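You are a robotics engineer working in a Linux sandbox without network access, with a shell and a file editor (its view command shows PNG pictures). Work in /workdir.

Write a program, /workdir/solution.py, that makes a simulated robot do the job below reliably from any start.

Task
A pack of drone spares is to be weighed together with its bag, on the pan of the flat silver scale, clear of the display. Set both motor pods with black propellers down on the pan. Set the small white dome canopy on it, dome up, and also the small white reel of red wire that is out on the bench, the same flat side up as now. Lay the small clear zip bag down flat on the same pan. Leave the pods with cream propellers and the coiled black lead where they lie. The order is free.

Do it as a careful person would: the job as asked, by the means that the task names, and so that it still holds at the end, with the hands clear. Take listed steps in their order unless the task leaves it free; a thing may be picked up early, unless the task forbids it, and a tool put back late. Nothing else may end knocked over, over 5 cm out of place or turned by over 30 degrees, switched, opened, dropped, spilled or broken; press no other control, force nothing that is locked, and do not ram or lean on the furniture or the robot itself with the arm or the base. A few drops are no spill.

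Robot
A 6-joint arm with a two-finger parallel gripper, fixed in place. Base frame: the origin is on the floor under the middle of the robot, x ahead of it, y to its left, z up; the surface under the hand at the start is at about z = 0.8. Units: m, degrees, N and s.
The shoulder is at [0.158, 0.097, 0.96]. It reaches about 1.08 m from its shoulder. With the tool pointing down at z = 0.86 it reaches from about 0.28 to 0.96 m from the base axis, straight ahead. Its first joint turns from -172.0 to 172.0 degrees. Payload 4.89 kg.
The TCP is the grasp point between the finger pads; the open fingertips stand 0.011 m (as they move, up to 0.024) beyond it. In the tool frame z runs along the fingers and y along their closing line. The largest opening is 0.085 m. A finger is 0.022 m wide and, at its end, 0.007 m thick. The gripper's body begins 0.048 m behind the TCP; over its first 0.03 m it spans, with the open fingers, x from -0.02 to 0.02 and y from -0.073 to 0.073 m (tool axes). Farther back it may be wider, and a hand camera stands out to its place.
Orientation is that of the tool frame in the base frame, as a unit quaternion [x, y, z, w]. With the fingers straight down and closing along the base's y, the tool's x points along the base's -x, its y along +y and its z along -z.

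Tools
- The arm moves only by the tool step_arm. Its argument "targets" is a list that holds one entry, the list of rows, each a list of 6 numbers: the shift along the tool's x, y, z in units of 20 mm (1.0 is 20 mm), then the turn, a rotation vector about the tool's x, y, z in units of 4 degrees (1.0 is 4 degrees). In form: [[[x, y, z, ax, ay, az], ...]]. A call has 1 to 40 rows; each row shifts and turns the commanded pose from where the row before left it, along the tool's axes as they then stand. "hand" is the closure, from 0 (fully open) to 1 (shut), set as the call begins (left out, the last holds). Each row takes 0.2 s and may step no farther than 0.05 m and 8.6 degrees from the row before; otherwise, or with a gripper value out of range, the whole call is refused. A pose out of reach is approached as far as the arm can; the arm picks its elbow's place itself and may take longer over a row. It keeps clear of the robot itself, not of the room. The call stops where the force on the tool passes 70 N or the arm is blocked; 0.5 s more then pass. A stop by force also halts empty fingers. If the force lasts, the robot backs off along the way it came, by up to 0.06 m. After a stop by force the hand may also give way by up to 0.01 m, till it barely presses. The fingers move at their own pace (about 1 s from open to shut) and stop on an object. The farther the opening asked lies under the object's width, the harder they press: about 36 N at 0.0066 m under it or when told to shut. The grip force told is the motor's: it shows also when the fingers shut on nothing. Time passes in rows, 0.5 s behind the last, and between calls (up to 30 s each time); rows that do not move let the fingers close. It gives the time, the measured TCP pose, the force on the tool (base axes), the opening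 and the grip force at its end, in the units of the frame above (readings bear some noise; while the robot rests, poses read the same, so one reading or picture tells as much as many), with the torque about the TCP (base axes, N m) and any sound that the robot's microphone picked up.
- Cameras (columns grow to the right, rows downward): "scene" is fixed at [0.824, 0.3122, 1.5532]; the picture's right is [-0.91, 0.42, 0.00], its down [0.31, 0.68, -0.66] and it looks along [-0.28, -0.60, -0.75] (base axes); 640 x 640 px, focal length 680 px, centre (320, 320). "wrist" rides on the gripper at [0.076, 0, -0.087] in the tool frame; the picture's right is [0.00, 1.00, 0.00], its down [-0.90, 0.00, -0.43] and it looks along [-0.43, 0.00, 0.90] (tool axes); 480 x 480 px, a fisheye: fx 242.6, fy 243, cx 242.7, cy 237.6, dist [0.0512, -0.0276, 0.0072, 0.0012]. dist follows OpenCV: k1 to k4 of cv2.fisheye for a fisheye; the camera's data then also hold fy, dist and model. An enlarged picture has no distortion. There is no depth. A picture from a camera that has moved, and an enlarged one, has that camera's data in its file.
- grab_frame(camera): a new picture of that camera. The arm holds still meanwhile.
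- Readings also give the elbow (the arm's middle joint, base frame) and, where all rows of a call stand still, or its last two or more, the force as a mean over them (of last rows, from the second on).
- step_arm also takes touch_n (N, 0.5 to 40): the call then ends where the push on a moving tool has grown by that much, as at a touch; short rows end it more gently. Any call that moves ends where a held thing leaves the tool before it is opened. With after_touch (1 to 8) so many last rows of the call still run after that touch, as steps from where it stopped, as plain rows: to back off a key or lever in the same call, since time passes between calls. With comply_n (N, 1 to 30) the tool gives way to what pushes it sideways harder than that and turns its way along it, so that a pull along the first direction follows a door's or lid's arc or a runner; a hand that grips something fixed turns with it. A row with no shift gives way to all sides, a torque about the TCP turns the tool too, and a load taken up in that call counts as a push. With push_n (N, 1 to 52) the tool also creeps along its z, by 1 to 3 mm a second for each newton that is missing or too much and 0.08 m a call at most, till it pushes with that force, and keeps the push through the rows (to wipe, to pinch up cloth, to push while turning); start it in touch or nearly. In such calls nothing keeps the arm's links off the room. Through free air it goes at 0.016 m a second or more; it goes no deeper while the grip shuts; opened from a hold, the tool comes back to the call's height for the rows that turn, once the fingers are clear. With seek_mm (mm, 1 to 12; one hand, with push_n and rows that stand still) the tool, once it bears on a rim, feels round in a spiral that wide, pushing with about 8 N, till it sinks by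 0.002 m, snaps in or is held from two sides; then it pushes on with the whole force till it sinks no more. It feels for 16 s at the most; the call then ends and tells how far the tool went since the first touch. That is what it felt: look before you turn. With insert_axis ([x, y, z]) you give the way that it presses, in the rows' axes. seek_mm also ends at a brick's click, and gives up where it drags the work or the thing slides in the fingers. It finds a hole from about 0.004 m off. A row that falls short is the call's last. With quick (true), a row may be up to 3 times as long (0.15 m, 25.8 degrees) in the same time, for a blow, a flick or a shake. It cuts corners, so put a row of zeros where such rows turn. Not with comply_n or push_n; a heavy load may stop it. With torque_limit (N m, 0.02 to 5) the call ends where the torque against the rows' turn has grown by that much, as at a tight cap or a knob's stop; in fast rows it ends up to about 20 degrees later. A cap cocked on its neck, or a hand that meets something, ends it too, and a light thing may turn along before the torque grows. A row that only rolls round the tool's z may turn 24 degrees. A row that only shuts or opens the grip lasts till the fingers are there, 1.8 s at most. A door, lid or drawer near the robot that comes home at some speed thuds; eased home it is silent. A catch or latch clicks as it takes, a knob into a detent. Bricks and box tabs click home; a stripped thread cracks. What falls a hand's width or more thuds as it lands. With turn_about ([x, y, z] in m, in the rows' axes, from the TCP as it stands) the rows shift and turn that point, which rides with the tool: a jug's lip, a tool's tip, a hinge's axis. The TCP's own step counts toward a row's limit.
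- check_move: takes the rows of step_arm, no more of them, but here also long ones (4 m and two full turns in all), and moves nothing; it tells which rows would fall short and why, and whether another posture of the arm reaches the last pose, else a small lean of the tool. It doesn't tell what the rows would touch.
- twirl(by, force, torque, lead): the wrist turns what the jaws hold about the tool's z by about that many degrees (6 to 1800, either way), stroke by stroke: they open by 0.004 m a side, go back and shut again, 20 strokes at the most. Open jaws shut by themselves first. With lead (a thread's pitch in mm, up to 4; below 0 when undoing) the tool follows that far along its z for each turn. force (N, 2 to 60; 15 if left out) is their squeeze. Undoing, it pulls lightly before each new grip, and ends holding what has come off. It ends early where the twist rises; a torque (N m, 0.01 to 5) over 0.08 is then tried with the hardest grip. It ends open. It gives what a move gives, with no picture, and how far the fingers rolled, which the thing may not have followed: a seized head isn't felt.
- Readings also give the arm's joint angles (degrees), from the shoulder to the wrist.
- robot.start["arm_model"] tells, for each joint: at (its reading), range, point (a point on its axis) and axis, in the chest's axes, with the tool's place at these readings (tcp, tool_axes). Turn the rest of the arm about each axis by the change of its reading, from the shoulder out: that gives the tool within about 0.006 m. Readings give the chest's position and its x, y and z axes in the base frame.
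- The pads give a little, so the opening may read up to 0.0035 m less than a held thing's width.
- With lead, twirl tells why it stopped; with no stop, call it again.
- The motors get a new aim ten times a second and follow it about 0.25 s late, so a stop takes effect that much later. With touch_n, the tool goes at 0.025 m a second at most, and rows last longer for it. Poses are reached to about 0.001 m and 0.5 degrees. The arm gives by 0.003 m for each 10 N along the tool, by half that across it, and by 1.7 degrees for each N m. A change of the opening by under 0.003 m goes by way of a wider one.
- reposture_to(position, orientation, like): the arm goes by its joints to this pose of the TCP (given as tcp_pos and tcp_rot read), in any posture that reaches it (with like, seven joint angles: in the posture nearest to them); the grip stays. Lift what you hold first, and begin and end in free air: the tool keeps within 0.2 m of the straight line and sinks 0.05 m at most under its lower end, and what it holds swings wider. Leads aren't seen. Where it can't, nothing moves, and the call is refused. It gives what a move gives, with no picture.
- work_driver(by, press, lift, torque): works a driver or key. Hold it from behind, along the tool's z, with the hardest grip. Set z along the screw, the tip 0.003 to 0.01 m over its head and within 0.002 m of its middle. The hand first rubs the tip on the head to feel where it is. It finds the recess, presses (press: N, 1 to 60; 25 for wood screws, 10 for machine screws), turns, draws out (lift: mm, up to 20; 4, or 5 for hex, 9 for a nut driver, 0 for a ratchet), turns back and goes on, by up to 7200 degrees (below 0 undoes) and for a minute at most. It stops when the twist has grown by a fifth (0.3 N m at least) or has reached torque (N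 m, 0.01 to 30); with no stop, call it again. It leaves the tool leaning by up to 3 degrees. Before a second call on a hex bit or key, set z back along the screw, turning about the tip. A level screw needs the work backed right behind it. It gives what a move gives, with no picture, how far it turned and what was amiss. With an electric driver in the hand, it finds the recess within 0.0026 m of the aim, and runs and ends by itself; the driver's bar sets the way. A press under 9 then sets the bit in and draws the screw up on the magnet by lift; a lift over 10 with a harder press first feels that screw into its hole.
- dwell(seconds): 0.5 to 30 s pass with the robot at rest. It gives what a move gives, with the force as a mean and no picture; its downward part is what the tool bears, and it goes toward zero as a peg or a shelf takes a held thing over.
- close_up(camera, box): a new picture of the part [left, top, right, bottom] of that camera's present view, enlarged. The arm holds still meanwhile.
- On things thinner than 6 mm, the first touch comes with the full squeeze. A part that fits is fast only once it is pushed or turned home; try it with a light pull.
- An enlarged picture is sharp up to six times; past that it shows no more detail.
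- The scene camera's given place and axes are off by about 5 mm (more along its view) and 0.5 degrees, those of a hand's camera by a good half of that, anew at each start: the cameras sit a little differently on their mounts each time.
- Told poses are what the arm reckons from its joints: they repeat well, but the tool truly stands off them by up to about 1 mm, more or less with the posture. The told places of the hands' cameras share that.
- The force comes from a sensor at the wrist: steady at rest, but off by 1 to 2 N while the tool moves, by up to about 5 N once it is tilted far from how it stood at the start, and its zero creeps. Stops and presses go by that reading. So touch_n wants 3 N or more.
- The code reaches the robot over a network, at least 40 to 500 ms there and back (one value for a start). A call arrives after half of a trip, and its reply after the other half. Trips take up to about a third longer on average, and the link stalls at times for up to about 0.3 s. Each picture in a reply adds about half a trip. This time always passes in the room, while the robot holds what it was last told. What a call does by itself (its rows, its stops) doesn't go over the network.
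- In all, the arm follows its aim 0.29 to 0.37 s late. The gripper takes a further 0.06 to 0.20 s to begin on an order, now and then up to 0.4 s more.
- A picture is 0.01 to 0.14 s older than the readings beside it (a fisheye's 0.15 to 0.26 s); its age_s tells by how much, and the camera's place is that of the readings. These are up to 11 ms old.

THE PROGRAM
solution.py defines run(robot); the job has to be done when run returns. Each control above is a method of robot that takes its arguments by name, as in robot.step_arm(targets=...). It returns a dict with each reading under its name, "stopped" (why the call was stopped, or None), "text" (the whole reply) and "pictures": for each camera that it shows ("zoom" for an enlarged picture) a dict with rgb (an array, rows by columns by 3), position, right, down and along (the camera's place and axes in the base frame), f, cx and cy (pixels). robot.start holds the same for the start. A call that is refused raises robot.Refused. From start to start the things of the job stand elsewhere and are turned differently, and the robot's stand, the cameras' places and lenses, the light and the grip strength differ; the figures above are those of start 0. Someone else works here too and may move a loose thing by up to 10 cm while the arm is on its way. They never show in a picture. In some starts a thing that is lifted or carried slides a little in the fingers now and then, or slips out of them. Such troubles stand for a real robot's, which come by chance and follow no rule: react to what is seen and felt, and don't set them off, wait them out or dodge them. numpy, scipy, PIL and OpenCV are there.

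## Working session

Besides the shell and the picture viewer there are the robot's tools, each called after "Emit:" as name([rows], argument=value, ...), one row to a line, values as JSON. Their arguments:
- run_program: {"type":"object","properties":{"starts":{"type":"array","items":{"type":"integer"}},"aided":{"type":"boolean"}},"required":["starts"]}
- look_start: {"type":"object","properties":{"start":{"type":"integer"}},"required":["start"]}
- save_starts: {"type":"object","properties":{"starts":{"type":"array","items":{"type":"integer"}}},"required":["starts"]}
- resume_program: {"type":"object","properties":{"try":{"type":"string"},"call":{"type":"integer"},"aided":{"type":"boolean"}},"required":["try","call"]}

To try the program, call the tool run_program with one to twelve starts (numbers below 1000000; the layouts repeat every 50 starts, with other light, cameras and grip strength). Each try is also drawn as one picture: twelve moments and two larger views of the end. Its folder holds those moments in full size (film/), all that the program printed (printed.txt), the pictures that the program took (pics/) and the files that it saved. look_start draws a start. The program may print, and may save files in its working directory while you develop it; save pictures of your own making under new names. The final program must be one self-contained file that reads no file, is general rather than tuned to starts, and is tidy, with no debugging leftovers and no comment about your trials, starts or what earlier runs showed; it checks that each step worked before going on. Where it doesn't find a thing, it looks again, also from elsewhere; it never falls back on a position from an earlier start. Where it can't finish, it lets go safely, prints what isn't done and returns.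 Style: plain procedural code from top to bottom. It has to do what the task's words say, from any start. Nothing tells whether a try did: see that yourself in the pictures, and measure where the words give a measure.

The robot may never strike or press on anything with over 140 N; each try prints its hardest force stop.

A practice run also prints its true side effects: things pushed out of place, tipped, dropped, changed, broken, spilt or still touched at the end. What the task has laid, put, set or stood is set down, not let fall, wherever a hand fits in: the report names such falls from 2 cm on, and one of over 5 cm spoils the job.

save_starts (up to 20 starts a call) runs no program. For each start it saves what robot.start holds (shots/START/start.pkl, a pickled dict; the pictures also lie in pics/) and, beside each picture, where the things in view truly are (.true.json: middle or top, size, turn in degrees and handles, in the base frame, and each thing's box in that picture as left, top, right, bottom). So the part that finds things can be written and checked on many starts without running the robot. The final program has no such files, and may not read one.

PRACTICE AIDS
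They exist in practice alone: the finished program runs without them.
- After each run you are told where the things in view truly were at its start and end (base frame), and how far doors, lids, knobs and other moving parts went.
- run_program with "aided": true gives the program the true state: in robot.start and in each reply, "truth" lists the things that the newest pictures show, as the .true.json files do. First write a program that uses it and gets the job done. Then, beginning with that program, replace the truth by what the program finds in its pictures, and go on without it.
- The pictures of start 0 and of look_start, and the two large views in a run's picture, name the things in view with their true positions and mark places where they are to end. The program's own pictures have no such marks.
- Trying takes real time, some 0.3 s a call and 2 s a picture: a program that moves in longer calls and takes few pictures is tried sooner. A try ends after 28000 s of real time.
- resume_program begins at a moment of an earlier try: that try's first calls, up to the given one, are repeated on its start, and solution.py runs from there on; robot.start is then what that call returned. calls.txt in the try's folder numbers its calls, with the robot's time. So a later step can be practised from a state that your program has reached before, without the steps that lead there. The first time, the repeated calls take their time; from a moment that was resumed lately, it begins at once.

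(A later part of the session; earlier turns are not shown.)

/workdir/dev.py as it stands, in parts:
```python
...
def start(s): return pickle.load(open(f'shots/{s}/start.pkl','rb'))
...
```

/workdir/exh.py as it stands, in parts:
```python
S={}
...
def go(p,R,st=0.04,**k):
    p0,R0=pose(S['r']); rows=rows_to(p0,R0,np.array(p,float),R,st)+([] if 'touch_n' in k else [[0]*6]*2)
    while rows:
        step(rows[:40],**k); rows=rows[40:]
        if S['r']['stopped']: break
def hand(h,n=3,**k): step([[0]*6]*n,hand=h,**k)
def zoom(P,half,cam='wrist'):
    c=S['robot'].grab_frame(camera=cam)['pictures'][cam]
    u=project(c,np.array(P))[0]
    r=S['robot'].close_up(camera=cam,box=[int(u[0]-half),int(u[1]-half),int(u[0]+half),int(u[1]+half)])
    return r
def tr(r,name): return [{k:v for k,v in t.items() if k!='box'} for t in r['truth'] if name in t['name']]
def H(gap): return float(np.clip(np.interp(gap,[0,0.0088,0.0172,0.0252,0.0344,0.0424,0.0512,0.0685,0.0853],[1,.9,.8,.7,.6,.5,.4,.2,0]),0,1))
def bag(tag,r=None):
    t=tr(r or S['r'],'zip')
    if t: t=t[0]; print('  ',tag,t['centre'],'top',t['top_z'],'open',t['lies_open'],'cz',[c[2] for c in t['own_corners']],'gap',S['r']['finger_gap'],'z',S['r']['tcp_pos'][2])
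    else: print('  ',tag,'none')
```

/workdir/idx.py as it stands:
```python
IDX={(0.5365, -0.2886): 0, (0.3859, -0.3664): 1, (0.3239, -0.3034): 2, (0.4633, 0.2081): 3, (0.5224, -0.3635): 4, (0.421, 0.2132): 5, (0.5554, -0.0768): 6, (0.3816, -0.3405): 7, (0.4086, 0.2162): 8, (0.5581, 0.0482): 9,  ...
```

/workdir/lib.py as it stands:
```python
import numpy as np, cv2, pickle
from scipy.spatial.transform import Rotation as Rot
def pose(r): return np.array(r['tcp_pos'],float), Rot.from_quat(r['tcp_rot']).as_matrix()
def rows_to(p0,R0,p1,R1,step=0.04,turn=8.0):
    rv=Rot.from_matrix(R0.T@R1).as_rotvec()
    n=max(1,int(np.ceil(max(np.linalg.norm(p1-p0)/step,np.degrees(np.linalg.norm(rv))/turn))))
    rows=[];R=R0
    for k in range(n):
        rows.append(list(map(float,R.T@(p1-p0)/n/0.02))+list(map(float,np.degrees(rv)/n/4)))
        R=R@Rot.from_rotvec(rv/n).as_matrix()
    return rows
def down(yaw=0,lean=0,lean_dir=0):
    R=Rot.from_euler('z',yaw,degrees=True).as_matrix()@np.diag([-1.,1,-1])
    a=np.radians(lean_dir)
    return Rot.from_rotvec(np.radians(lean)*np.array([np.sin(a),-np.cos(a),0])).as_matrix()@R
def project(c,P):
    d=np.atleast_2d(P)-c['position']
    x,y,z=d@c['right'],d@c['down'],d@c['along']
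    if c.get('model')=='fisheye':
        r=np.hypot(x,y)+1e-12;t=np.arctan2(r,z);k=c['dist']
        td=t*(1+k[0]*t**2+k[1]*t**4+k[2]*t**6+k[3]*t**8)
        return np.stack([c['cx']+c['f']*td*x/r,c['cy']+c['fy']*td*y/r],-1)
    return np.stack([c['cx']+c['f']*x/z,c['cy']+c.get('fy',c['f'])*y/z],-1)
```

Emit:
run_program(starts=[0,3,8,22], aided=true)

```text
start 0: the program ran to its end; ended at 94 s after 45 calls; force stops 0; side effects: none; picture: runs/006_start0/film.png
truly, at the start (base frame, m): black anticlockwise motor pod middle [0.842, -0.026, 0.818], turned 178.0 degrees; bench scale pan top [0.578, -0.2, 0.818], turned -90.0 degrees; black anticlockwise motor pod middle [0.789, 0.016, 0.821], turned 87.0 degrees; drone canopy middle [0.818, -0.089, 0.809], turned -90.0 degrees; wire reel middle [0.551, -0.471, 0.811], turned 58.0 degrees; zip bag middle [0.567, -0.016, 0.804], its own corners [[0.522, 0.017, 0.805], [0.516, -0.041, 0.806], [0.61, -0.05, 0.804], [0.615, 0.008, 0.805]], 100% lying open; bench scale tare button middle [0.474, -0.255, 0.819], slid to -0.0 (shut 0.0, open 0.002); bench scale middle [0.56, -0.2, 0.809], turned -90.0 degrees; arm card middle [0.732, -0.174, 0.801], turned -88.0 degrees; throttle dial middle [0.8, -0.37, 0.852], turned to 0.0 degrees (shut 0.0, open 120.0); flight cell middle [0.718, -0.496, 0.804], turned -7.0 degrees; thrust stand middle [0.83, -0.33, 0.846], turned -90.0 degrees; micro plug middle [0.678, -0.044, 0.802], turned -93.0 degrees; thrust stand switch middle [0.866, -0.282, 0.841], turned to 0.0 degrees (shut 0.0, open 24.0); charging lead middle [0.707, -0.03, 0.801]; flight cell middle [0.71, -0.552, 0.804], turned 6.0 degrees
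truly, at the end (base frame, m): black anticlockwise motor pod middle [0.842, -0.026, 0.818], turned 178.0 degrees; bench scale pan top [0.578, -0.2, 0.818], turned -90.0 degrees; black anticlockwise motor pod middle [0.789, 0.016, 0.821], turned 87.0 degrees; drone canopy middle [0.818, -0.089, 0.809], turned -90.0 degrees; wire reel middle [0.551, -0.471, 0.811], turned 58.0 degrees; zip bag middle [0.579, 0.001, 0.805], its own corners [[0.532, 0.032, 0.805], [0.531, -0.026, 0.805], [0.623, -0.03, 0.805], [0.626, 0.028, 0.807]], 99% lying open; micro plug middle [0.678, -0.044, 0.802], turned -93.0 degrees; charging lead middle [0.707, -0.03, 0.801]; USB plug middle [0.718, -0.026, 0.803], turned -124.0 degrees; arm card middle [0.697, 0.084, 0.804], turned 177.0 degrees; white clockwise motor pod middle [0.778, -0.048, 0.816], turned -63.0 degrees; bench scale middle [0.56, -0.2, 0.809], turned -90.0 degrees; guide cover middle [0.76, 0.091, 0.803], turned to -0.0 degrees (shut 0.0, open 178.0); build guide middle [0.76, 0.091, 0.802], turned -86.0 degrees; propeller middle [0.786, -0.027, 0.821], turned to 0.0 degrees (shut 0.0, open 360.0); parts list middle [0.765, 0.089, 0.8], its own corners [[0.687, 0.138, 0.8], [0.694, 0.03, 0.8], [0.844, 0.041, 0.8], [0.836, 0.148, 0.8]], 100% lying open
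truly, parts that move: bench scale tare button slides from 0 (shut) to 2 (open) mm: -0 at the start, -0 to -0 on the way, -0 at the end; throttle dial turns from 0 (shut) to 120 (open) degrees: 0 at the start, 0 to 0 on the way, 0 at the end; thrust stand switch turns from 0 (shut) to 24 (open) degrees: 0 at the start, 0 to 0 on the way, 0 at the end; propeller turns from 0 (shut) to 360 (open) degrees: 0 at the start, 0 to 0 on the way, 0 at the end; guide cover turns from 0 (shut) to 178 (open) degrees: -0 at the start, -0 to -0 on the way, -0 at the end
bow 0.055
   bow [0.567, -0.016, 0.807] top 0.813 open 0.98 cz [0.806, 0.807, 0.8, 0.802] gap 0.0552 z 0.8206
   lift [0.563, -0.015, 0.834] top 0.872 open 0.65 cz [0.871, 0.872, 0.801, 0.801] gap 0.0552 z 0.8599
   end [0.567, -0.015, 0.805] top 0.812 open 1.0 cz [0.808, 0.81, 0.804, 0.803] gap 0.0693 z 0.8599
bow 0.052
   bow [0.567, -0.015, 0.809] top 0.816 open 0.91 cz [0.8, 0.804, 0.806, 0.805] gap 0.0504 z 0.8208
   lift [0.577, -0.011, 0.805] top 0.813 open 0.99 cz [0.808, 0.81, 0.804, 0.803] gap 0.0517 z 0.8598
   end [0.578, -0.011, 0.805] top 0.813 open 0.99 cz [0.808, 0.81, 0.804, 0.804] gap 0.0695 z 0.8604
bow 0.048
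   bow [0.578, -0.009, 0.81] top 0.817 open 0.91 cz [0.804, 0.807, 0.808, 0.802] gap 0.0477 z 0.8223
   lift [0.578, -0.007, 0.805] top 0.812 open 1.0 cz [0.804, 0.807, 0.807, 0.806] gap 0.0477 z 0.8593
   end [0.578, -0.006, 0.805] top 0.812 open 1.0 cz [0.805, 0.805, 0.807, 0.807] gap 0.0695 z 0.8599
bow 0.044
   bow [0.579, -0.003, 0.806] top 0.814 open 0.94 cz [0.806, 0.804, 0.8, 0.803] gap 0.0437 z 0.8227
   lift [0.579, -0.003, 0.805] top 0.811 open 0.99 cz [0.805, 0.805, 0.806, 0.807] gap 0.0437 z 0.8595
   end [0.579, -0.002, 0.805] top 0.811 open 1.0 cz [0.805, 0.804, 0.806, 0.808] gap 0.0695 z 0.8603
bow 0.04
   bow [0.579, 0.0, 0.806] top 0.815 open 0.92 cz [0.806, 0.805, 0.801, 0.803] gap 0.0399 z 0.8232
   lift [0.579, 0.001, 0.805] top 0.811 open 0.99 cz [0.806, 0.807, 0.801, 0.802] gap 0.0397 z 0.8598
   end [0.579, 0.001, 0.805] top 0.811 open 0.99 cz [0.805, 0.805, 0.805, 0.807] gap 0.0695 z 0.8595

start 3: the program ran to its end; ended at 25 s after 14 calls; force stops 0; side effects: none; picture: runs/006_start3/film.png
truly, at the start (base frame, m): black anticlockwise motor pod middle [0.842, -0.026, 0.818], turned 178.0 degrees; bench scale pan top [0.578, -0.2, 0.818], turned -90.0 degrees; black anticlockwise motor pod middle [0.789, 0.016, 0.821], turned 87.0 degrees; drone canopy middle [0.818, -0.089, 0.809], turned -90.0 degrees; wire reel middle [0.577, -0.555, 0.811], turned -29.0 degrees; zip bag middle [0.567, -0.016, 0.804], its own corners [[0.522, 0.017, 0.805], [0.516, -0.041, 0.806], [0.61, -0.05, 0.804], [0.615, 0.008, 0.805]], 100% lying open; arm card middle [0.697, 0.084, 0.804], turned 177.0 degrees; flight hub middle [0.75, 0.3, 0.809], turned -90.0 degrees; guide cover middle [0.76, 0.091, 0.803], turned to -0.0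 degrees (shut 0.0, open 178.0); build guide middle [0.76, 0.091, 0.802], turned -86.0 degrees
truly, at the end (base frame, m): black anticlockwise motor pod middle [0.842, -0.026, 0.818], turned 178.0 degrees; bench scale pan top [0.578, -0.2, 0.818], turned -90.0 degrees; black anticlockwise motor pod middle [0.789, 0.016, 0.821], turned 87.0 degrees; drone canopy middle [0.818, -0.089, 0.809], turned -90.0 degrees; wire reel middle [0.577, -0.555, 0.811], turned -29.0 degrees; zip bag middle [0.574, -0.206, 0.826], its own corners [[0.528, -0.175, 0.824], [0.526, -0.233, 0.822], [0.619, -0.235, 0.829], [0.615, -0.184, 0.832]], 95% lying open; bench scale middle [0.56, -0.2, 0.809], turned -90.0 degrees; arm card middle [0.732, -0.174, 0.801], turned -88.0 degrees; bench scale tare button middle [0.474, -0.255, 0.819], slid to -0.0 (shut 0.0, open 0.002); micro plug middle [0.678, -0.044, 0.802], turned -93.0 degrees; charging lead middle [0.707, -0.03, 0.801]; USB plug middle [0.718, -0.026, 0.803], turned -124.0 degrees; white clockwise motor pod middle [0.778, -0.048, 0.816], turned -63.0 degrees; propeller middle [0.786, -0.027, 0.821], turned to 0.0 degrees (shut 0.0, open 360.0); throttle dial middle [0.8, -0.37, 0.852], turned to 0.0 degrees (shut 0.0, open 120.0); thrust stand middle [0.83, -0.33, 0.846], turned -90.0 degrees
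truly, parts that move: guide cover turns from 0 (shut) to 178 (open) degrees: -0 at the start, -0 to -0 on the way, -0 at the end; propeller turns from 0 (shut) to 360 (open) degrees: 1.3 at the start, 0 to 1.3 on the way, 0 at the end; bench scale tare button slides from 0 (shut) to 2 (open) mm: -0 at the start, -0 to -0 on the way, -0 at the end; throttle dial turns from 0 (shut) to 120 (open) degrees: 0 at the start, 0 to 0 on the way, 0 at the end; thrust stand switch turns from 0 (shut) to 24 (open) degrees: 0 at the start, 0 to 0 on the way, 0 at the end
variant 0.016 40 0.035 0.018 4
   touch [0.567, -0.016, 0.803] top 0.809 open 1.0 cz [0.805, 0.808, 0.803, 0.8] gap 0.0156 z 0.8253
   pinch [0.57, -0.013, 0.809] top 0.829 open 0.92 cz [0.809, 0.829, 0.81, 0.8] gap 0.0011 z 0.825
   lift [0.575, -0.009, 0.828] top 0.854 open 0.82 cz [0.815, 0.8, 0.84, 0.849] gap 0.0011 z 0.8737
   put [0.583, -0.197, 0.828] top 0.85 open 0.88 cz [0.827, 0.85, 0.83, 0.818] gap 0.0011 z 0.8432
   open [0.576, -0.203, 0.828] top 0.849 open 0.88 cz [0.827, 0.849, 0.829, 0.82] gap 0.0199 z 0.8429
   end [0.574, -0.206, 0.826] top 0.836 open 0.95 cz [0.824, 0.822, 0.829, 0.832] gap 0.0199 z 0.9509

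start 8: the program ran to its end; ended at 30 s after 14 calls; force stops 0; side effects: none; picture: runs/006_start8/film.png
truly, at the start (base frame, m): black anticlockwise motor pod middle [0.842, -0.026, 0.818], turned 178.0 degrees; bench scale pan top [0.578, -0.2, 0.818], turned -90.0 degrees; black anticlockwise motor pod middle [0.789, 0.016, 0.821], turned 87.0 degrees; drone canopy middle [0.818, -0.089, 0.809], turned -90.0 degrees; wire reel middle [0.576, -0.407, 0.811], turned 97.0 degrees; zip bag middle [0.567, -0.016, 0.804], its own corners [[0.522, 0.017, 0.805], [0.516, -0.041, 0.806], [0.61, -0.05, 0.804], [0.615, 0.008, 0.805]], 100% lying open; arm card middle [0.697, 0.084, 0.804], turned 177.0 degrees; hub power key middle [0.723, 0.273, 0.806], slid to -0.0 (shut 0.0, open 0.002)
truly, at the end (base frame, m): black anticlockwise motor pod middle [0.842, -0.026, 0.818], turned 178.0 degrees; bench scale pan top [0.578, -0.2, 0.818], turned -90.0 degrees; black anticlockwise motor pod middle [0.789, 0.016, 0.821], turned 87.0 degrees; drone canopy middle [0.818, -0.089, 0.809], turned -90.0 degrees; wire reel middle [0.576, -0.407, 0.811], turned 97.0 degrees; zip bag middle [0.577, -0.199, 0.829], its own corners [[0.537, -0.165, 0.822], [0.53, -0.223, 0.824], [0.609, -0.23, 0.848], [0.61, -0.178, 0.852]], 86% lying open; bench scale middle [0.56, -0.2, 0.809], turned -90.0 degrees; arm card middle [0.732, -0.174, 0.801], turned -88.0 degrees; bench scale tare button middle [0.474, -0.255, 0.819], slid to -0.0 (shut 0.0, open 0.002); micro plug middle [0.678, -0.044, 0.802], turned -93.0 degrees; charging lead middle [0.707, -0.03, 0.801]; USB plug middle [0.718, -0.026, 0.803], turned -124.0 degrees; white clockwise motor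 pod middle [0.778, -0.048, 0.816], turned -63.0 degrees; throttle dial middle [0.8, -0.37, 0.852], turned to 0.0 degrees (shut 0.0, open 120.0); propeller middle [0.786, -0.027, 0.821], turned to 0.0 degrees (shut 0.0, open 360.0); thrust stand middle [0.83, -0.33, 0.846], turned -90.0 degrees
truly, parts that move: hub power key slides from 0 (shut) to 2 (open) mm: -0 at the start, -0 to -0 on the way, -0 at the end; propeller turns from 0 (shut) to 360 (open) degrees: 0 at the start, 0 to 0 on the way, 0 at the end; guide cover turns from 0 (shut) to 178 (open) degrees: -0 at the start, -0 to -0 on the way, -0 at the end; bench scale tare button slides from 0 (shut) to 2 (open) mm: -0 at the start, -0 to -0 on the way, -0 at the end; throttle dial turns from 0 (shut) to 120 (open) degrees: 0 at the start, 0 to 0 on the way, 0 at the end
variant 0.016 85 0.034 0 4
   touch [0.567, -0.016, 0.802] top 0.808 open 1.0 cz [0.805, 0.806, 0.802, 0.802] gap 0.0163 z 0.8257
   pinch [0.576, -0.017, 0.815] top 0.846 open 0.72 cz [0.842, 0.846, 0.805, 0.81] gap 0.0016 z 0.8254
   lift [0.572, -0.016, 0.852] top 0.868 open 0.85 cz [0.863, 0.868, 0.853, 0.858] gap 0.0016 z 0.8733
   put [0.587, -0.2, 0.833] top 0.865 open 0.71 cz [0.861, 0.865, 0.823, 0.828] gap 0.0016 z 0.8436
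   open [0.578, -0.2, 0.832] top 0.86 open 0.79 cz [0.856, 0.86, 0.823, 0.826] gap 0.0195 z 0.8434
   end [0.577, -0.199, 0.829] top 0.852 open 0.86 cz [0.822, 0.824, 0.848, 0.852] gap 0.0195 z 0.9494

start 22: the program ran to its end; ended at 29 s after 14 calls; force stops 0; side effects: none; picture: runs/006_start22/film.png
truly, at the start (base frame, m): black anticlockwise motor pod middle [0.842, -0.026, 0.818], turned 178.0 degrees; bench scale pan top [0.578, -0.2, 0.818], turned -90.0 degrees; black anticlockwise motor pod middle [0.789, 0.016, 0.821], turned 87.0 degrees; drone canopy middle [0.818, -0.089, 0.809], turned -90.0 degrees; wire reel middle [0.459, -0.405, 0.811], turned -157.0 degrees; zip bag middle [0.567, -0.016, 0.804], its own corners [[0.522, 0.017, 0.805], [0.516, -0.041, 0.806], [0.61, -0.05, 0.804], [0.615, 0.008, 0.805]], 100% lying open; arm card middle [0.697, 0.084, 0.804], turned 177.0 degrees; micro plug middle [0.678, -0.044, 0.802], turned -93.0 degrees; USB plug middle [0.718, -0.026, 0.803], turned -124.0 degrees; charging lead middle [0.707, -0.03, 0.801]; guide cover middle [0.76, 0.09, 0.803], turned to -0.0 degrees (shut 0.0, open 178.0); build guide middle [0.76, 0.09, 0.802], turned -86.0 degrees; arm card middle [0.791, 0.081, 0.806], turned 180.0 degrees; propeller middle [0.786, -0.027, 0.821], turned to 0.0 degrees (shut 0.0, open 360.0); white clockwise motor pod middle [0.778, -0.048, 0.816], turned -63.0 degrees; arm card middle [0.797, 0.091, 0.804], turned -180.0 degrees
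truly, at the end (base frame, m): black anticlockwise motor pod middle [0.842, -0.026, 0.818], turned 178.0 degrees; bench scale pan top [0.578, -0.2, 0.818], turned -90.0 degrees; black anticlockwise motor pod middle [0.789, 0.016, 0.821], turned 87.0 degrees; drone canopy middle [0.818, -0.089, 0.809], turned -90.0 degrees; wire reel middle [0.459, -0.405, 0.811], turned -157.0 degrees; zip bag middle [0.567, -0.016, 0.804], its own corners [[0.522, 0.017, 0.804], [0.516, -0.041, 0.805], [0.61, -0.049, 0.806], [0.615, 0.008, 0.807]], 100% lying open; bench scale middle [0.56, -0.2, 0.809], turned -90.0 degrees; arm card middle [0.732, -0.175, 0.801], turned -88.0 degrees; bench scale tare button middle [0.474, -0.255, 0.819], slid to -0.0 (shut 0.0, open 0.002); micro plug middle [0.678, -0.044, 0.802], turned -93.0 degrees; charging lead middle [0.707, -0.03, 0.801]; USB plug middle [0.718, -0.026, 0.803], turned -124.0 degrees; throttle dial middle [0.8, -0.37, 0.852], turned to 0.0 degrees (shut 0.0, open 120.0); white clockwise motor pod middle [0.778, -0.048, 0.816], turned -63.0 degrees; propeller middle [0.786, -0.027, 0.821], turned to 0.0 degrees (shut 0.0, open 360.0); thrust stand middle [0.83, -0.33, 0.846], turned -90.0 degrees
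truly, parts that move: guide cover turns from 0 (shut) to 178 (open) degrees: -0 at the start, -0 to -0 on the way, -0 at the end; propeller turns from 0 (shut) to 360 (open) degrees: 0 at the start, 0 to 0 on the way, 0 at the end; propeller turns from 0 (shut) to 360 (open) degrees: 0 at the start, 0 to 0 on the way, 0 at the end; propeller turns from 0 (shut) to 360 (open) degrees: 1.3 at the start, 1.3 to 1.3 on the way, 1.3 at the end; bench scale tare button slides from 0 (shut) to 2 (open) mm: -0 at the start, -0 to -0 on the way, -0 at the end; throttle dial turns from 0 (shut) to 120 (open) degrees: 0 at the start, 0 to 0 on the way, 0 at the end
variant 0.014 -5 0.043 0 4
   touch [0.567, -0.016, 0.803] top 0.809 open 1.0 cz [0.806, 0.807, 0.801, 0.802] gap 0.014 z 0.8257
   pinch [0.567, -0.016, 0.804] top 0.811 open 1.0 cz [0.808, 0.81, 0.801, 0.802] gap 0.001 z 0.8253
   lift [0.567, -0.016, 0.804] top 0.808 open 1.0 cz [0.804, 0.805, 0.806, 0.807] gap 0.0 z 0.8731
   put [0.567, -0.016, 0.804] top 0.808 open 1.0 cz [0.804, 0.805, 0.806, 0.807] gap 0.0 z 0.8419
   open [0.567, -0.016, 0.804] top 0.808 open 1.0 cz [0.804, 0.805, 0.806, 0.807] gap 0.0178 z 0.8422
   end [0.567, -0.016, 0.804] top 0.808 open 1.0 cz [0.804, 0.805, 0.806, 0.807] gap 0.0178 z 0.9495
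```

```bash
cd /workdir; cat > ex3.py <<'E'
def tip(g): return float(np.interp(g,[0,0.017,0.034,0.051,0.0685,0.0853],[0.0243,0.0243,0.023,0.0205,0.0165,0.0106]))
def run(robot):
    S['robot']=robot;S['r']=robot.start
    s=IDX[tuple(robot.start['tcp_pos'][:2])]
    V={0:[(0.016,0.016),(0.012,0.016)],3:[(0.020,0.010),(0.024,0.008)],8:[(0.016,0.012),(0.024,0.014)]}[s]
    for k,(gap,d) in enumerate(V):
        t=tr(S['r'],'zip')[0]; C=np.array(t['own_corners']); i=[3,1][k]
        c=C[i]; e1=C[(i+1)%4]-c; e2=C[i-1]-c; e1[2]=e2[2]=0
        n=e1/np.linalg.norm(e1)+e2/np.linalg.norm(e2); n/=np.linalg.norm(n)
        g=c+d*n; yaw=(np.degrees(np.arctan2(n[1],n[0]))-90+90)%180-90
        R=down(yaw); b=np.array(t['centre'])
        print('variant',gap,d,i)
        go([g[0],g[1],0.87],R,hand=H(gap)); go([g[0],g[1],0.835],R)
        go([g[0],g[1],0.81],R,0.002,touch_n=3); bag('touch')
        hand(1.0,6,push_n=4); bag('pinch')
        go([g[0],g[1],0.885],R,0.01)
        bag('lift',zoom([b[0],b[1],0.83],45,'scene'))
        go([g[0],g[1],0.81],R,0.003,touch_n=3); bag('put')
        hand(H(gap),6,push_n=4); bag('open')
        go([g[0],g[1],0.86],R,0.005); 
        bag('end',zoom([b[0],b[1],0.81],45,'scene'))
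        for dd in [0.024,0.012]:
            c=np.array(tr(S['r'],'zip')[0]['own_corners'][i]); g=c+dd*n
            go([g[0],g[1],0.85],R,hand=H(0.003)); go([g[0],g[1],0.81],R,0.003,touch_n=5); hand(H(0.003),4,push_n=8); bag('press')
            go([g[0],g[1],0.86],R,0.005); bag('ironed')
        zoom([b[0],b[1],0.81],45,'scene')
E
cat lib.py idx.py exh.py ex3.py > solution.py
```

```text
(no output)
```

Emit:
run_program(starts=[0,3,8], aided=true)

```text
start 0: the program ran to its end; ended at 82 s after 44 calls; force stops 0; side effects: none; picture: runs/007_start0/film.png
truly, at the start (base frame, m): black anticlockwise motor pod middle [0.842, -0.026, 0.818], turned 178.0 degrees; bench scale pan top [0.578, -0.2, 0.818], turned -90.0 degrees; black anticlockwise motor pod middle [0.789, 0.016, 0.821], turned 87.0 degrees; drone canopy middle [0.818, -0.089, 0.809], turned -90.0 degrees; wire reel middle [0.551, -0.471, 0.811], turned 58.0 degrees; zip bag middle [0.567, -0.016, 0.804], its own corners [[0.522, 0.017, 0.805], [0.516, -0.041, 0.806], [0.61, -0.05, 0.804], [0.615, 0.008, 0.805]], 100% lying open; bench scale tare button middle [0.474, -0.255, 0.819], slid to -0.0 (shut 0.0, open 0.002); bench scale middle [0.56, -0.2, 0.809], turned -90.0 degrees; arm card middle [0.732, -0.174, 0.801], turned -88.0 degrees; throttle dial middle [0.8, -0.37, 0.852], turned to 0.0 degrees (shut 0.0, open 120.0); flight cell middle [0.718, -0.496, 0.804], turned -7.0 degrees; thrust stand middle [0.83, -0.33, 0.846], turned -90.0 degrees; micro plug middle [0.678, -0.044, 0.802], turned -93.0 degrees; thrust stand switch middle [0.866, -0.282, 0.841], turned to 0.0 degrees (shut 0.0, open 24.0); charging lead middle [0.707, -0.03, 0.801]; flight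 cell middle [0.71, -0.552, 0.804], turned 6.0 degrees
truly, at the end (base frame, m): black anticlockwise motor pod middle [0.842, -0.026, 0.818], turned 178.0 degrees; bench scale pan top [0.578, -0.2, 0.818], turned -90.0 degrees; black anticlockwise motor pod middle [0.789, 0.016, 0.821], turned 87.0 degrees; drone canopy middle [0.818, -0.089, 0.809], turned -90.0 degrees; wire reel middle [0.551, -0.471, 0.811], turned 58.0 degrees; zip bag middle [0.565, -0.014, 0.805], its own corners [[0.518, 0.015, 0.81], [0.523, -0.037, 0.82], [0.61, -0.045, 0.801], [0.612, 0.013, 0.801]], 96% lying open; micro plug middle [0.678, -0.044, 0.802], turned -93.0 degrees; bench scale middle [0.56, -0.2, 0.809], turned -90.0 degrees; charging lead middle [0.707, -0.03, 0.801]; USB plug middle [0.718, -0.026, 0.803], turned -124.0 degrees; arm card middle [0.697, 0.084, 0.804], turned 177.0 degrees; bench scale tare button middle [0.474, -0.255, 0.819], slid to -0.0 (shut 0.0, open 0.002); white clockwise motor pod middle [0.778, -0.048, 0.816], turned -63.0 degrees; arm card middle [0.732, -0.174, 0.801], turned -88.0 degrees; propeller middle [0.786, -0.027, 0.821], turned to 0.0 degrees (shut 0.0, open 360.0); guide cover middle [0.76, 0.091, 0.803], turned to -0.0 degrees (shut 0.0, open 178.0)
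truly, parts that move: bench scale tare button slides from 0 (shut) to 2 (open) mm: -0 at the start, -0 to -0 on the way, -0 at the end; throttle dial turns from 0 (shut) to 120 (open) degrees: 0 at the start, 0 to 0 on the way, 0 at the end; thrust stand switch turns from 0 (shut) to 24 (open) degrees: 0 at the start, 0 to 0 on the way, 0 at the end; propeller turns from 0 (shut) to 360 (open) degrees: 0 at the start, 0 to 0 on the way, 0 at the end; guide cover turns from 0 (shut) to 178 (open) degrees: -0 at the start, -0 to -0 on the way, -0 at the end; propeller turns from 0 (shut) to 360 (open) degrees: 1.3 at the start, 1.3 to 1.3 on the way, 1.3 at the end; propeller turns from 0 (shut) to 360 (open) degrees: 0 at the start, 0 to 0 on the way, 0 at the end
variant 0.016 0.016 3
   touch [0.567, -0.016, 0.803] top 0.809 open 1.0 cz [0.805, 0.808, 0.803, 0.8] gap 0.016 z 0.8251
   pinch [0.568, -0.017, 0.803] top 0.81 open 1.0 cz [0.806, 0.809, 0.802, 0.803] gap 0.0 z 0.8246
   lift [0.568, -0.017, 0.804] top 0.808 open 1.0 cz [0.805, 0.806, 0.804, 0.803] gap 0.0 z 0.8834
   put [0.568, -0.016, 0.803] top 0.81 open 1.0 cz [0.806, 0.809, 0.802, 0.802] gap 0.0 z 0.8249
   open [0.565, -0.017, 0.803] top 0.809 open 1.0 cz [0.806, 0.808, 0.802, 0.8] gap 0.016 z 0.825
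   end [0.565, -0.017, 0.804] top 0.809 open 1.0 cz [0.805, 0.807, 0.804, 0.802] gap 0.016 z 0.8586
   press [0.565, -0.017, 0.803] top 0.809 open 1.0 cz [0.805, 0.808, 0.803, 0.802] gap 0.0021 z 0.8248
   ironed [0.565, -0.017, 0.804] top 0.809 open 1.0 cz [0.805, 0.807, 0.804, 0.802] gap 0.0021 z 0.8565
   press [0.566, -0.017, 0.804] top 0.81 open 1.0 cz [0.806, 0.809, 0.802, 0.8] gap 0.0021 z 0.8248
   ironed [0.565, -0.017, 0.804] top 0.809 open 1.0 cz [0.805, 0.807, 0.804, 0.802] gap 0.0021 z 0.8574
variant 0.012 0.016 1
   touch [0.565, -0.017, 0.802] top 0.808 open 1.0 cz [0.803, 0.8, 0.805, 0.805] gap 0.012 z 0.8253
   pinch [0.562, -0.018, 0.808] top 0.826 open 0.94 cz [0.8, 0.801, 0.813, 0.826] gap 0.0013 z 0.8249
   lift [0.553, -0.021, 0.834] top 0.862 open 0.78 cz [0.853, 0.861, 0.815, 0.803] gap 0.0013 z 0.8836
   put [0.56, -0.017, 0.81] top 0.832 open 0.91 cz [0.801, 0.801, 0.815, 0.832] gap 0.0013 z 0.8249
   open [0.564, -0.014, 0.807] top 0.823 open 0.95 cz [0.801, 0.8, 0.809, 0.823] gap 0.0101 z 0.825
   end [0.566, -0.013, 0.806] top 0.815 open 0.98 cz [0.809, 0.815, 0.801, 0.803] gap 0.012 z 0.8584
   press [0.565, -0.014, 0.805] top 0.82 open 0.93 cz [0.802, 0.807, 0.804, 0.82] gap 0.0023 z 0.8247
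   ironed [0.564, -0.014, 0.805] top 0.82 open 0.95 cz [0.809, 0.82, 0.802, 0.801] gap 0.0023 z 0.8571
   press [0.563, -0.016, 0.809] top 0.828 open 0.91 cz [0.809, 0.801, 0.809, 0.828] gap 0.0023 z 0.825
   ironed [0.565, -0.014, 0.805] top 0.82 open 0.96 cz [0.81, 0.82, 0.801, 0.801] gap 0.0023 z 0.8569

start 3: the program ran to its end; ended at 83 s after 44 calls; force stops 0; side effects: none; picture: runs/007_start3/film.png
truly, at the start (base frame, m): black anticlockwise motor pod middle [0.842, -0.026, 0.818], turned 178.0 degrees; bench scale pan top [0.578, -0.2, 0.818], turned -90.0 degrees; black anticlockwise motor pod middle [0.789, 0.016, 0.821], turned 87.0 degrees; drone canopy middle [0.818, -0.089, 0.809], turned -90.0 degrees; wire reel middle [0.577, -0.555, 0.811], turned -29.0 degrees; zip bag middle [0.567, -0.016, 0.804], its own corners [[0.522, 0.017, 0.805], [0.516, -0.041, 0.806], [0.61, -0.05, 0.804], [0.615, 0.008, 0.805]], 100% lying open; arm card middle [0.697, 0.084, 0.804], turned 177.0 degrees; flight hub middle [0.75, 0.3, 0.809], turned -90.0 degrees; guide cover middle [0.76, 0.091, 0.803], turned to -0.0 degrees (shut 0.0, open 178.0); build guide middle [0.76, 0.091, 0.802], turned -86.0 degrees
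truly, at the end (base frame, m): black anticlockwise motor pod middle [0.842, -0.026, 0.818], turned 178.0 degrees; bench scale pan top [0.578, -0.2, 0.818], turned -90.0 degrees; black anticlockwise motor pod middle [0.789, 0.016, 0.821], turned 87.0 degrees; drone canopy middle [0.818, -0.089, 0.809], turned -90.0 degrees; wire reel middle [0.577, -0.555, 0.811], turned -29.0 degrees; zip bag middle [0.566, -0.013, 0.808], its own corners [[0.533, 0.031, 0.809], [0.527, -0.015, 0.812], [0.597, -0.058, 0.807], [0.609, -0.009, 0.818]], 86% lying open; micro plug middle [0.678, -0.044, 0.802], turned -93.0 degrees; charging lead middle [0.707, -0.03, 0.801]; USB plug middle [0.718, -0.026, 0.803], turned -124.0 degrees; arm card middle [0.697, 0.084, 0.804], turned 177.0 degrees; bench scale middle [0.56, -0.2, 0.809], turned -90.0 degrees; white clockwise motor pod middle [0.778, -0.048, 0.816], turned -63.0 degrees; guide cover middle [0.76, 0.091, 0.803], turned to -0.0 degrees (shut 0.0, open 178.0); build guide middle [0.76, 0.091, 0.802], turned -86.0 degrees; propeller middle [0.786, -0.027, 0.821], turned to 0.0 degrees (shut 0.0, open 360.0); bench scale tare button middle [0.474, -0.255, 0.819], slid to -0.0 (shut 0.0, open 0.002)
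truly, parts that move: guide cover turns from 0 (shut) to 178 (open) degrees: -0 at the start, -0 to -0 on the way, -0 at the end; propeller turns from 0 (shut) to 360 (open) degrees: 1.3 at the start, 0 to 1.3 on the way, 0 at the end; bench scale tare button slides from 0 (shut) to 2 (open) mm: -0 at the start, -0 to -0 on the way, -0 at the end
variant 0.02 0.01 3
   touch [0.567, -0.016, 0.803] top 0.809 open 1.0 cz [0.805, 0.808, 0.802, 0.801] gap 0.0199 z 0.8251
   pinch [0.574, -0.011, 0.808] top 0.826 open 0.92 cz [0.806, 0.826, 0.809, 0.8] gap 0.0015 z 0.8251
   lift [0.582, -0.005, 0.834] top 0.864 open 0.73 cz [0.822, 0.8, 0.847, 0.859] gap 0.0015 z 0.8837
   put [0.574, -0.011, 0.807] top 0.825 open 0.92 cz [0.806, 0.825, 0.809, 0.8] gap 0.0015 z 0.8254
   open [0.568, -0.017, 0.807] top 0.824 open 0.93 cz [0.807, 0.824, 0.808, 0.8] gap 0.0196 z 0.8251
   end [0.568, -0.017, 0.807] top 0.821 open 0.93 cz [0.805, 0.821, 0.809, 0.8] gap 0.0196 z 0.8585
   press [0.568, -0.018, 0.803] top 0.815 open 0.95 cz [0.801, 0.815, 0.805, 0.8] gap 0.0032 z 0.825
   ironed [0.567, -0.018, 0.805] top 0.813 open 0.96 cz [0.801, 0.809, 0.808, 0.805] gap 0.0032 z 0.8576
   press [0.568, -0.017, 0.804] top 0.816 open 0.95 cz [0.802, 0.816, 0.806, 0.801] gap 0.0032 z 0.8249
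   ironed [0.568, -0.017, 0.805] top 0.815 open 0.95 cz [0.803, 0.815, 0.804, 0.803] gap 0.0032 z 0.8566
variant 0.024 0.008 1
   touch [0.566, -0.018, 0.806] top 0.818 open 0.94 cz [0.801, 0.807, 0.81, 0.818] gap 0.0243 z 0.8251
   pinch [0.558, -0.023, 0.81] top 0.833 open 0.79 cz [0.8, 0.802, 0.816, 0.833] gap 0.0015 z 0.8251
   lift [0.548, -0.029, 0.833] top 0.867 open 0.67 cz [0.846, 0.86, 0.819, 0.808] gap 0.0015 z 0.8834
   put [0.556, -0.023, 0.81] top 0.832 open 0.79 cz [0.801, 0.802, 0.815, 0.832] gap 0.0015 z 0.8251
   open [0.564, -0.017, 0.809] top 0.828 open 0.81 cz [0.805, 0.802, 0.812, 0.828] gap 0.0243 z 0.8248
   end [0.568, -0.013, 0.81] top 0.828 open 0.83 cz [0.809, 0.822, 0.81, 0.804] gap 0.0243 z 0.8588
   press [0.566, -0.015, 0.806] top 0.826 open 0.8 cz [0.805, 0.808, 0.804, 0.826] gap 0.0029 z 0.8251
   ironed [0.568, -0.013, 0.808] top 0.821 open 0.86 cz [0.808, 0.816, 0.81, 0.815] gap 0.0029 z 0.8571
   press [0.565, -0.014, 0.808] top 0.831 open 0.8 cz [0.803, 0.802, 0.81, 0.831] gap 0.0029 z 0.8249
   ironed [0.566, -0.013, 0.808] top 0.818 open 0.86 cz [0.809, 0.812, 0.807, 0.818] gap 0.0029 z 0.8574

start 8: the program ran to its end; ended at 85 s after 44 calls; force stops 0; side effects: none; picture: runs/007_start8/film.png
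truly, at the start (base frame, m): black anticlockwise motor pod middle [0.842, -0.026, 0.818], turned 178.0 degrees; bench scale pan top [0.578, -0.2, 0.818], turned -90.0 degrees; black anticlockwise motor pod middle [0.789, 0.016, 0.821], turned 87.0 degrees; drone canopy middle [0.818, -0.089, 0.809], turned -90.0 degrees; wire reel middle [0.576, -0.407, 0.811], turned 97.0 degrees; zip bag middle [0.567, -0.016, 0.804], its own corners [[0.522, 0.017, 0.805], [0.516, -0.041, 0.806], [0.61, -0.05, 0.804], [0.615, 0.008, 0.805]], 100% lying open; arm card middle [0.697, 0.084, 0.804], turned 177.0 degrees; hub power key middle [0.723, 0.273, 0.806], slid to -0.0 (shut 0.0, open 0.002)
truly, at the end (base frame, m): black anticlockwise motor pod middle [0.842, -0.026, 0.818], turned 178.0 degrees; bench scale pan top [0.578, -0.2, 0.818], turned -90.0 degrees; black anticlockwise motor pod middle [0.789, 0.016, 0.821], turned 87.0 degrees; drone canopy middle [0.818, -0.089, 0.809], turned -90.0 degrees; wire reel middle [0.576, -0.407, 0.811], turned 97.0 degrees; zip bag middle [0.565, -0.018, 0.806], its own corners [[0.516, 0.007, 0.813], [0.531, -0.037, 0.825], [0.61, -0.047, 0.801], [0.61, 0.011, 0.806]], 89% lying open; micro plug middle [0.678, -0.044, 0.802], turned -93.0 degrees; bench scale middle [0.56, -0.2, 0.809], turned -90.0 degrees; charging lead middle [0.707, -0.03, 0.801]; USB plug middle [0.718, -0.026, 0.803], turned -124.0 degrees; arm card middle [0.697, 0.084, 0.804], turned 177.0 degrees; bench scale tare button middle [0.474, -0.255, 0.819], slid to -0.0 (shut 0.0, open 0.002); white clockwise motor pod middle [0.778, -0.048, 0.816], turned -63.0 degrees; arm card middle [0.732, -0.174, 0.801], turned -88.0 degrees; propeller middle [0.786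, -0.027, 0.821], turned to 0.0 degrees (shut 0.0, open 360.0); guide cover middle [0.76, 0.091, 0.803], turned to -0.0 degrees (shut 0.0, open 178.0)
truly, parts that move: hub power key slides from 0 (shut) to 2 (open) mm: -0 at the start, -0 to -0 on the way, -0 at the end; propeller turns from 0 (shut) to 360 (open) degrees: 0 at the start, 0 to 0 on the way, 0 at the end; guide cover turns from 0 (shut) to 178 (open) degrees: -0 at the start, -0 to -0 on the way, -0 at the end; propeller turns from 0 (shut) to 360 (open) degrees: 1.3 at the start, 1.3 to 1.3 on the way, 1.3 at the end; propeller turns from 0 (shut) to 360 (open) degrees: 0 at the start, 0 to 0 on the way, 0 at the end; bench scale tare button slides from 0 (shut) to 2 (open) mm: -0 at the start, -0 to -0 on the way, -0 at the end
variant 0.016 0.012 3
   touch [0.567, -0.016, 0.803] top 0.81 open 1.0 cz [0.806, 0.809, 0.802, 0.8] gap 0.0163 z 0.8257
   pinch [0.567, -0.016, 0.804] top 0.811 open 1.0 cz [0.806, 0.81, 0.802, 0.801] gap 0.0 z 0.8253
   lift [0.567, -0.017, 0.804] top 0.809 open 1.0 cz [0.805, 0.807, 0.804, 0.804] gap 0.0 z 0.883
   put [0.567, -0.016, 0.804] top 0.81 open 1.0 cz [0.806, 0.809, 0.802, 0.801] gap 0.0 z 0.8255
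   open [0.567, -0.016, 0.803] top 0.81 open 1.0 cz [0.805, 0.809, 0.802, 0.8] gap 0.0157 z 0.8256
   end [0.567, -0.016, 0.804] top 0.809 open 1.0 cz [0.805, 0.807, 0.804, 0.804] gap 0.016 z 0.8586
   press [0.567, -0.016, 0.803] top 0.809 open 1.0 cz [0.805, 0.808, 0.803, 0.804] gap 0.0019 z 0.8254
   ironed [0.567, -0.016, 0.804] top 0.808 open 1.0 cz [0.805, 0.807, 0.804, 0.804] gap 0.0019 z 0.8576
   press [0.567, -0.016, 0.804] top 0.811 open 1.0 cz [0.806, 0.81, 0.802, 0.8] gap 0.0019 z 0.8251
   ironed [0.567, -0.016, 0.804] top 0.809 open 1.0 cz [0.805, 0.807, 0.804, 0.804] gap 0.0019 z 0.8573
variant 0.024 0.014 1
   touch [0.567, -0.016, 0.802] top 0.807 open 1.0 cz [0.804, 0.801, 0.804, 0.807] gap 0.024 z 0.8256
   pinch [0.559, -0.022, 0.808] top 0.837 open 0.81 cz [0.801, 0.8, 0.806, 0.837] gap 0.0016 z 0.8254
   lift [0.558, -0.02, 0.854] top 0.865 open 0.89 cz [0.853, 0.86, 0.848, 0.857] gap 0.0016 z 0.8832
   put [0.558, -0.021, 0.809] top 0.834 open 0.82 cz [0.801, 0.8, 0.807, 0.834] gap 0.0016 z 0.8254
   open [0.566, -0.016, 0.807] top 0.827 open 0.87 cz [0.804, 0.807, 0.805, 0.827] gap 0.0243 z 0.8252
   end [0.566, -0.015, 0.808] top 0.818 open 0.91 cz [0.81, 0.818, 0.802, 0.814] gap 0.0243 z 0.8588
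   press [0.565, -0.017, 0.807] top 0.838 open 0.79 cz [0.802, 0.807, 0.804, 0.838] gap 0.0032 z 0.8253
   ironed [0.563, -0.019, 0.808] top 0.82 open 0.9 cz [0.81, 0.82, 0.802, 0.816] gap 0.0032 z 0.8577
   press [0.563, -0.021, 0.81] top 0.837 open 0.82 cz [0.808, 0.801, 0.81, 0.837] gap 0.0032 z 0.8255
   ironed [0.565, -0.018, 0.806] top 0.825 open 0.89 cz [0.813, 0.825, 0.801, 0.806] gap 0.0032 z 0.8561
```

```bash
cd /workdir; cat > ex3.py <<'E'
def run(robot):
    S['robot']=robot;S['r']=robot.start
    s=IDX[tuple(robot.start['tcp_pos'][:2])]
    zoom([0.567,-0.016,0.81],45,'scene')
    for i in {0:[0,2,1,3],3:[2,3,0,1]}[s]:
      miss=[]
      for gap,d in [(g,d) for g in [6,8,10,12,14,16] for d in {0:[8,12,16,20],3:[22,18,14,10]}[s]]:
        t=tr(S['r'],'zip')[0]; C=np.array(t['own_corners']); 
        c=C[i]; e1=C[(i+1)%4]-c; e2=C[i-1]-c; e1[2]=e2[2]=0
        n=e1/np.linalg.norm(e1)+e2/np.linalg.norm(e2); n/=np.linalg.norm(n)
        g=c+d*n/1000; yaw=(np.degrees(np.arctan2(n[1],n[0]))-90+90)%180-90
        R=down(yaw); b=np.array(t['centre'])
        if not miss: go([g[0],g[1],0.86],R)
        go([g[0],g[1],0.835],R,hand=H(gap/1000))
        go([g[0],g[1],0.81],R,0.003,touch_n=3)
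        hand(1.0,4,push_n=4)
        go([g[0],g[1],0.835],R,0.01)
        if S['r']['finger_gap']<0.0006: miss.append((gap,d)); continue
        go([g[0],g[1],0.885],R,0.01)
        print('corner',i,'got',gap,d,'missed',len(miss),'before',t['lies_open'],t['top_z'])
        bag('lift')
        go([g[0],g[1],0.81],R,0.003,touch_n=3)
        hand(H(gap/1000+0.002),4,push_n=4)
        go([g[0],g[1],0.86],R,0.005); 
        bag('end',zoom([b[0],b[1],0.81],45,'scene'))
        break
E
cat lib.py idx.py exh.py ex3.py > solution.py
```

```text
(no output)
```

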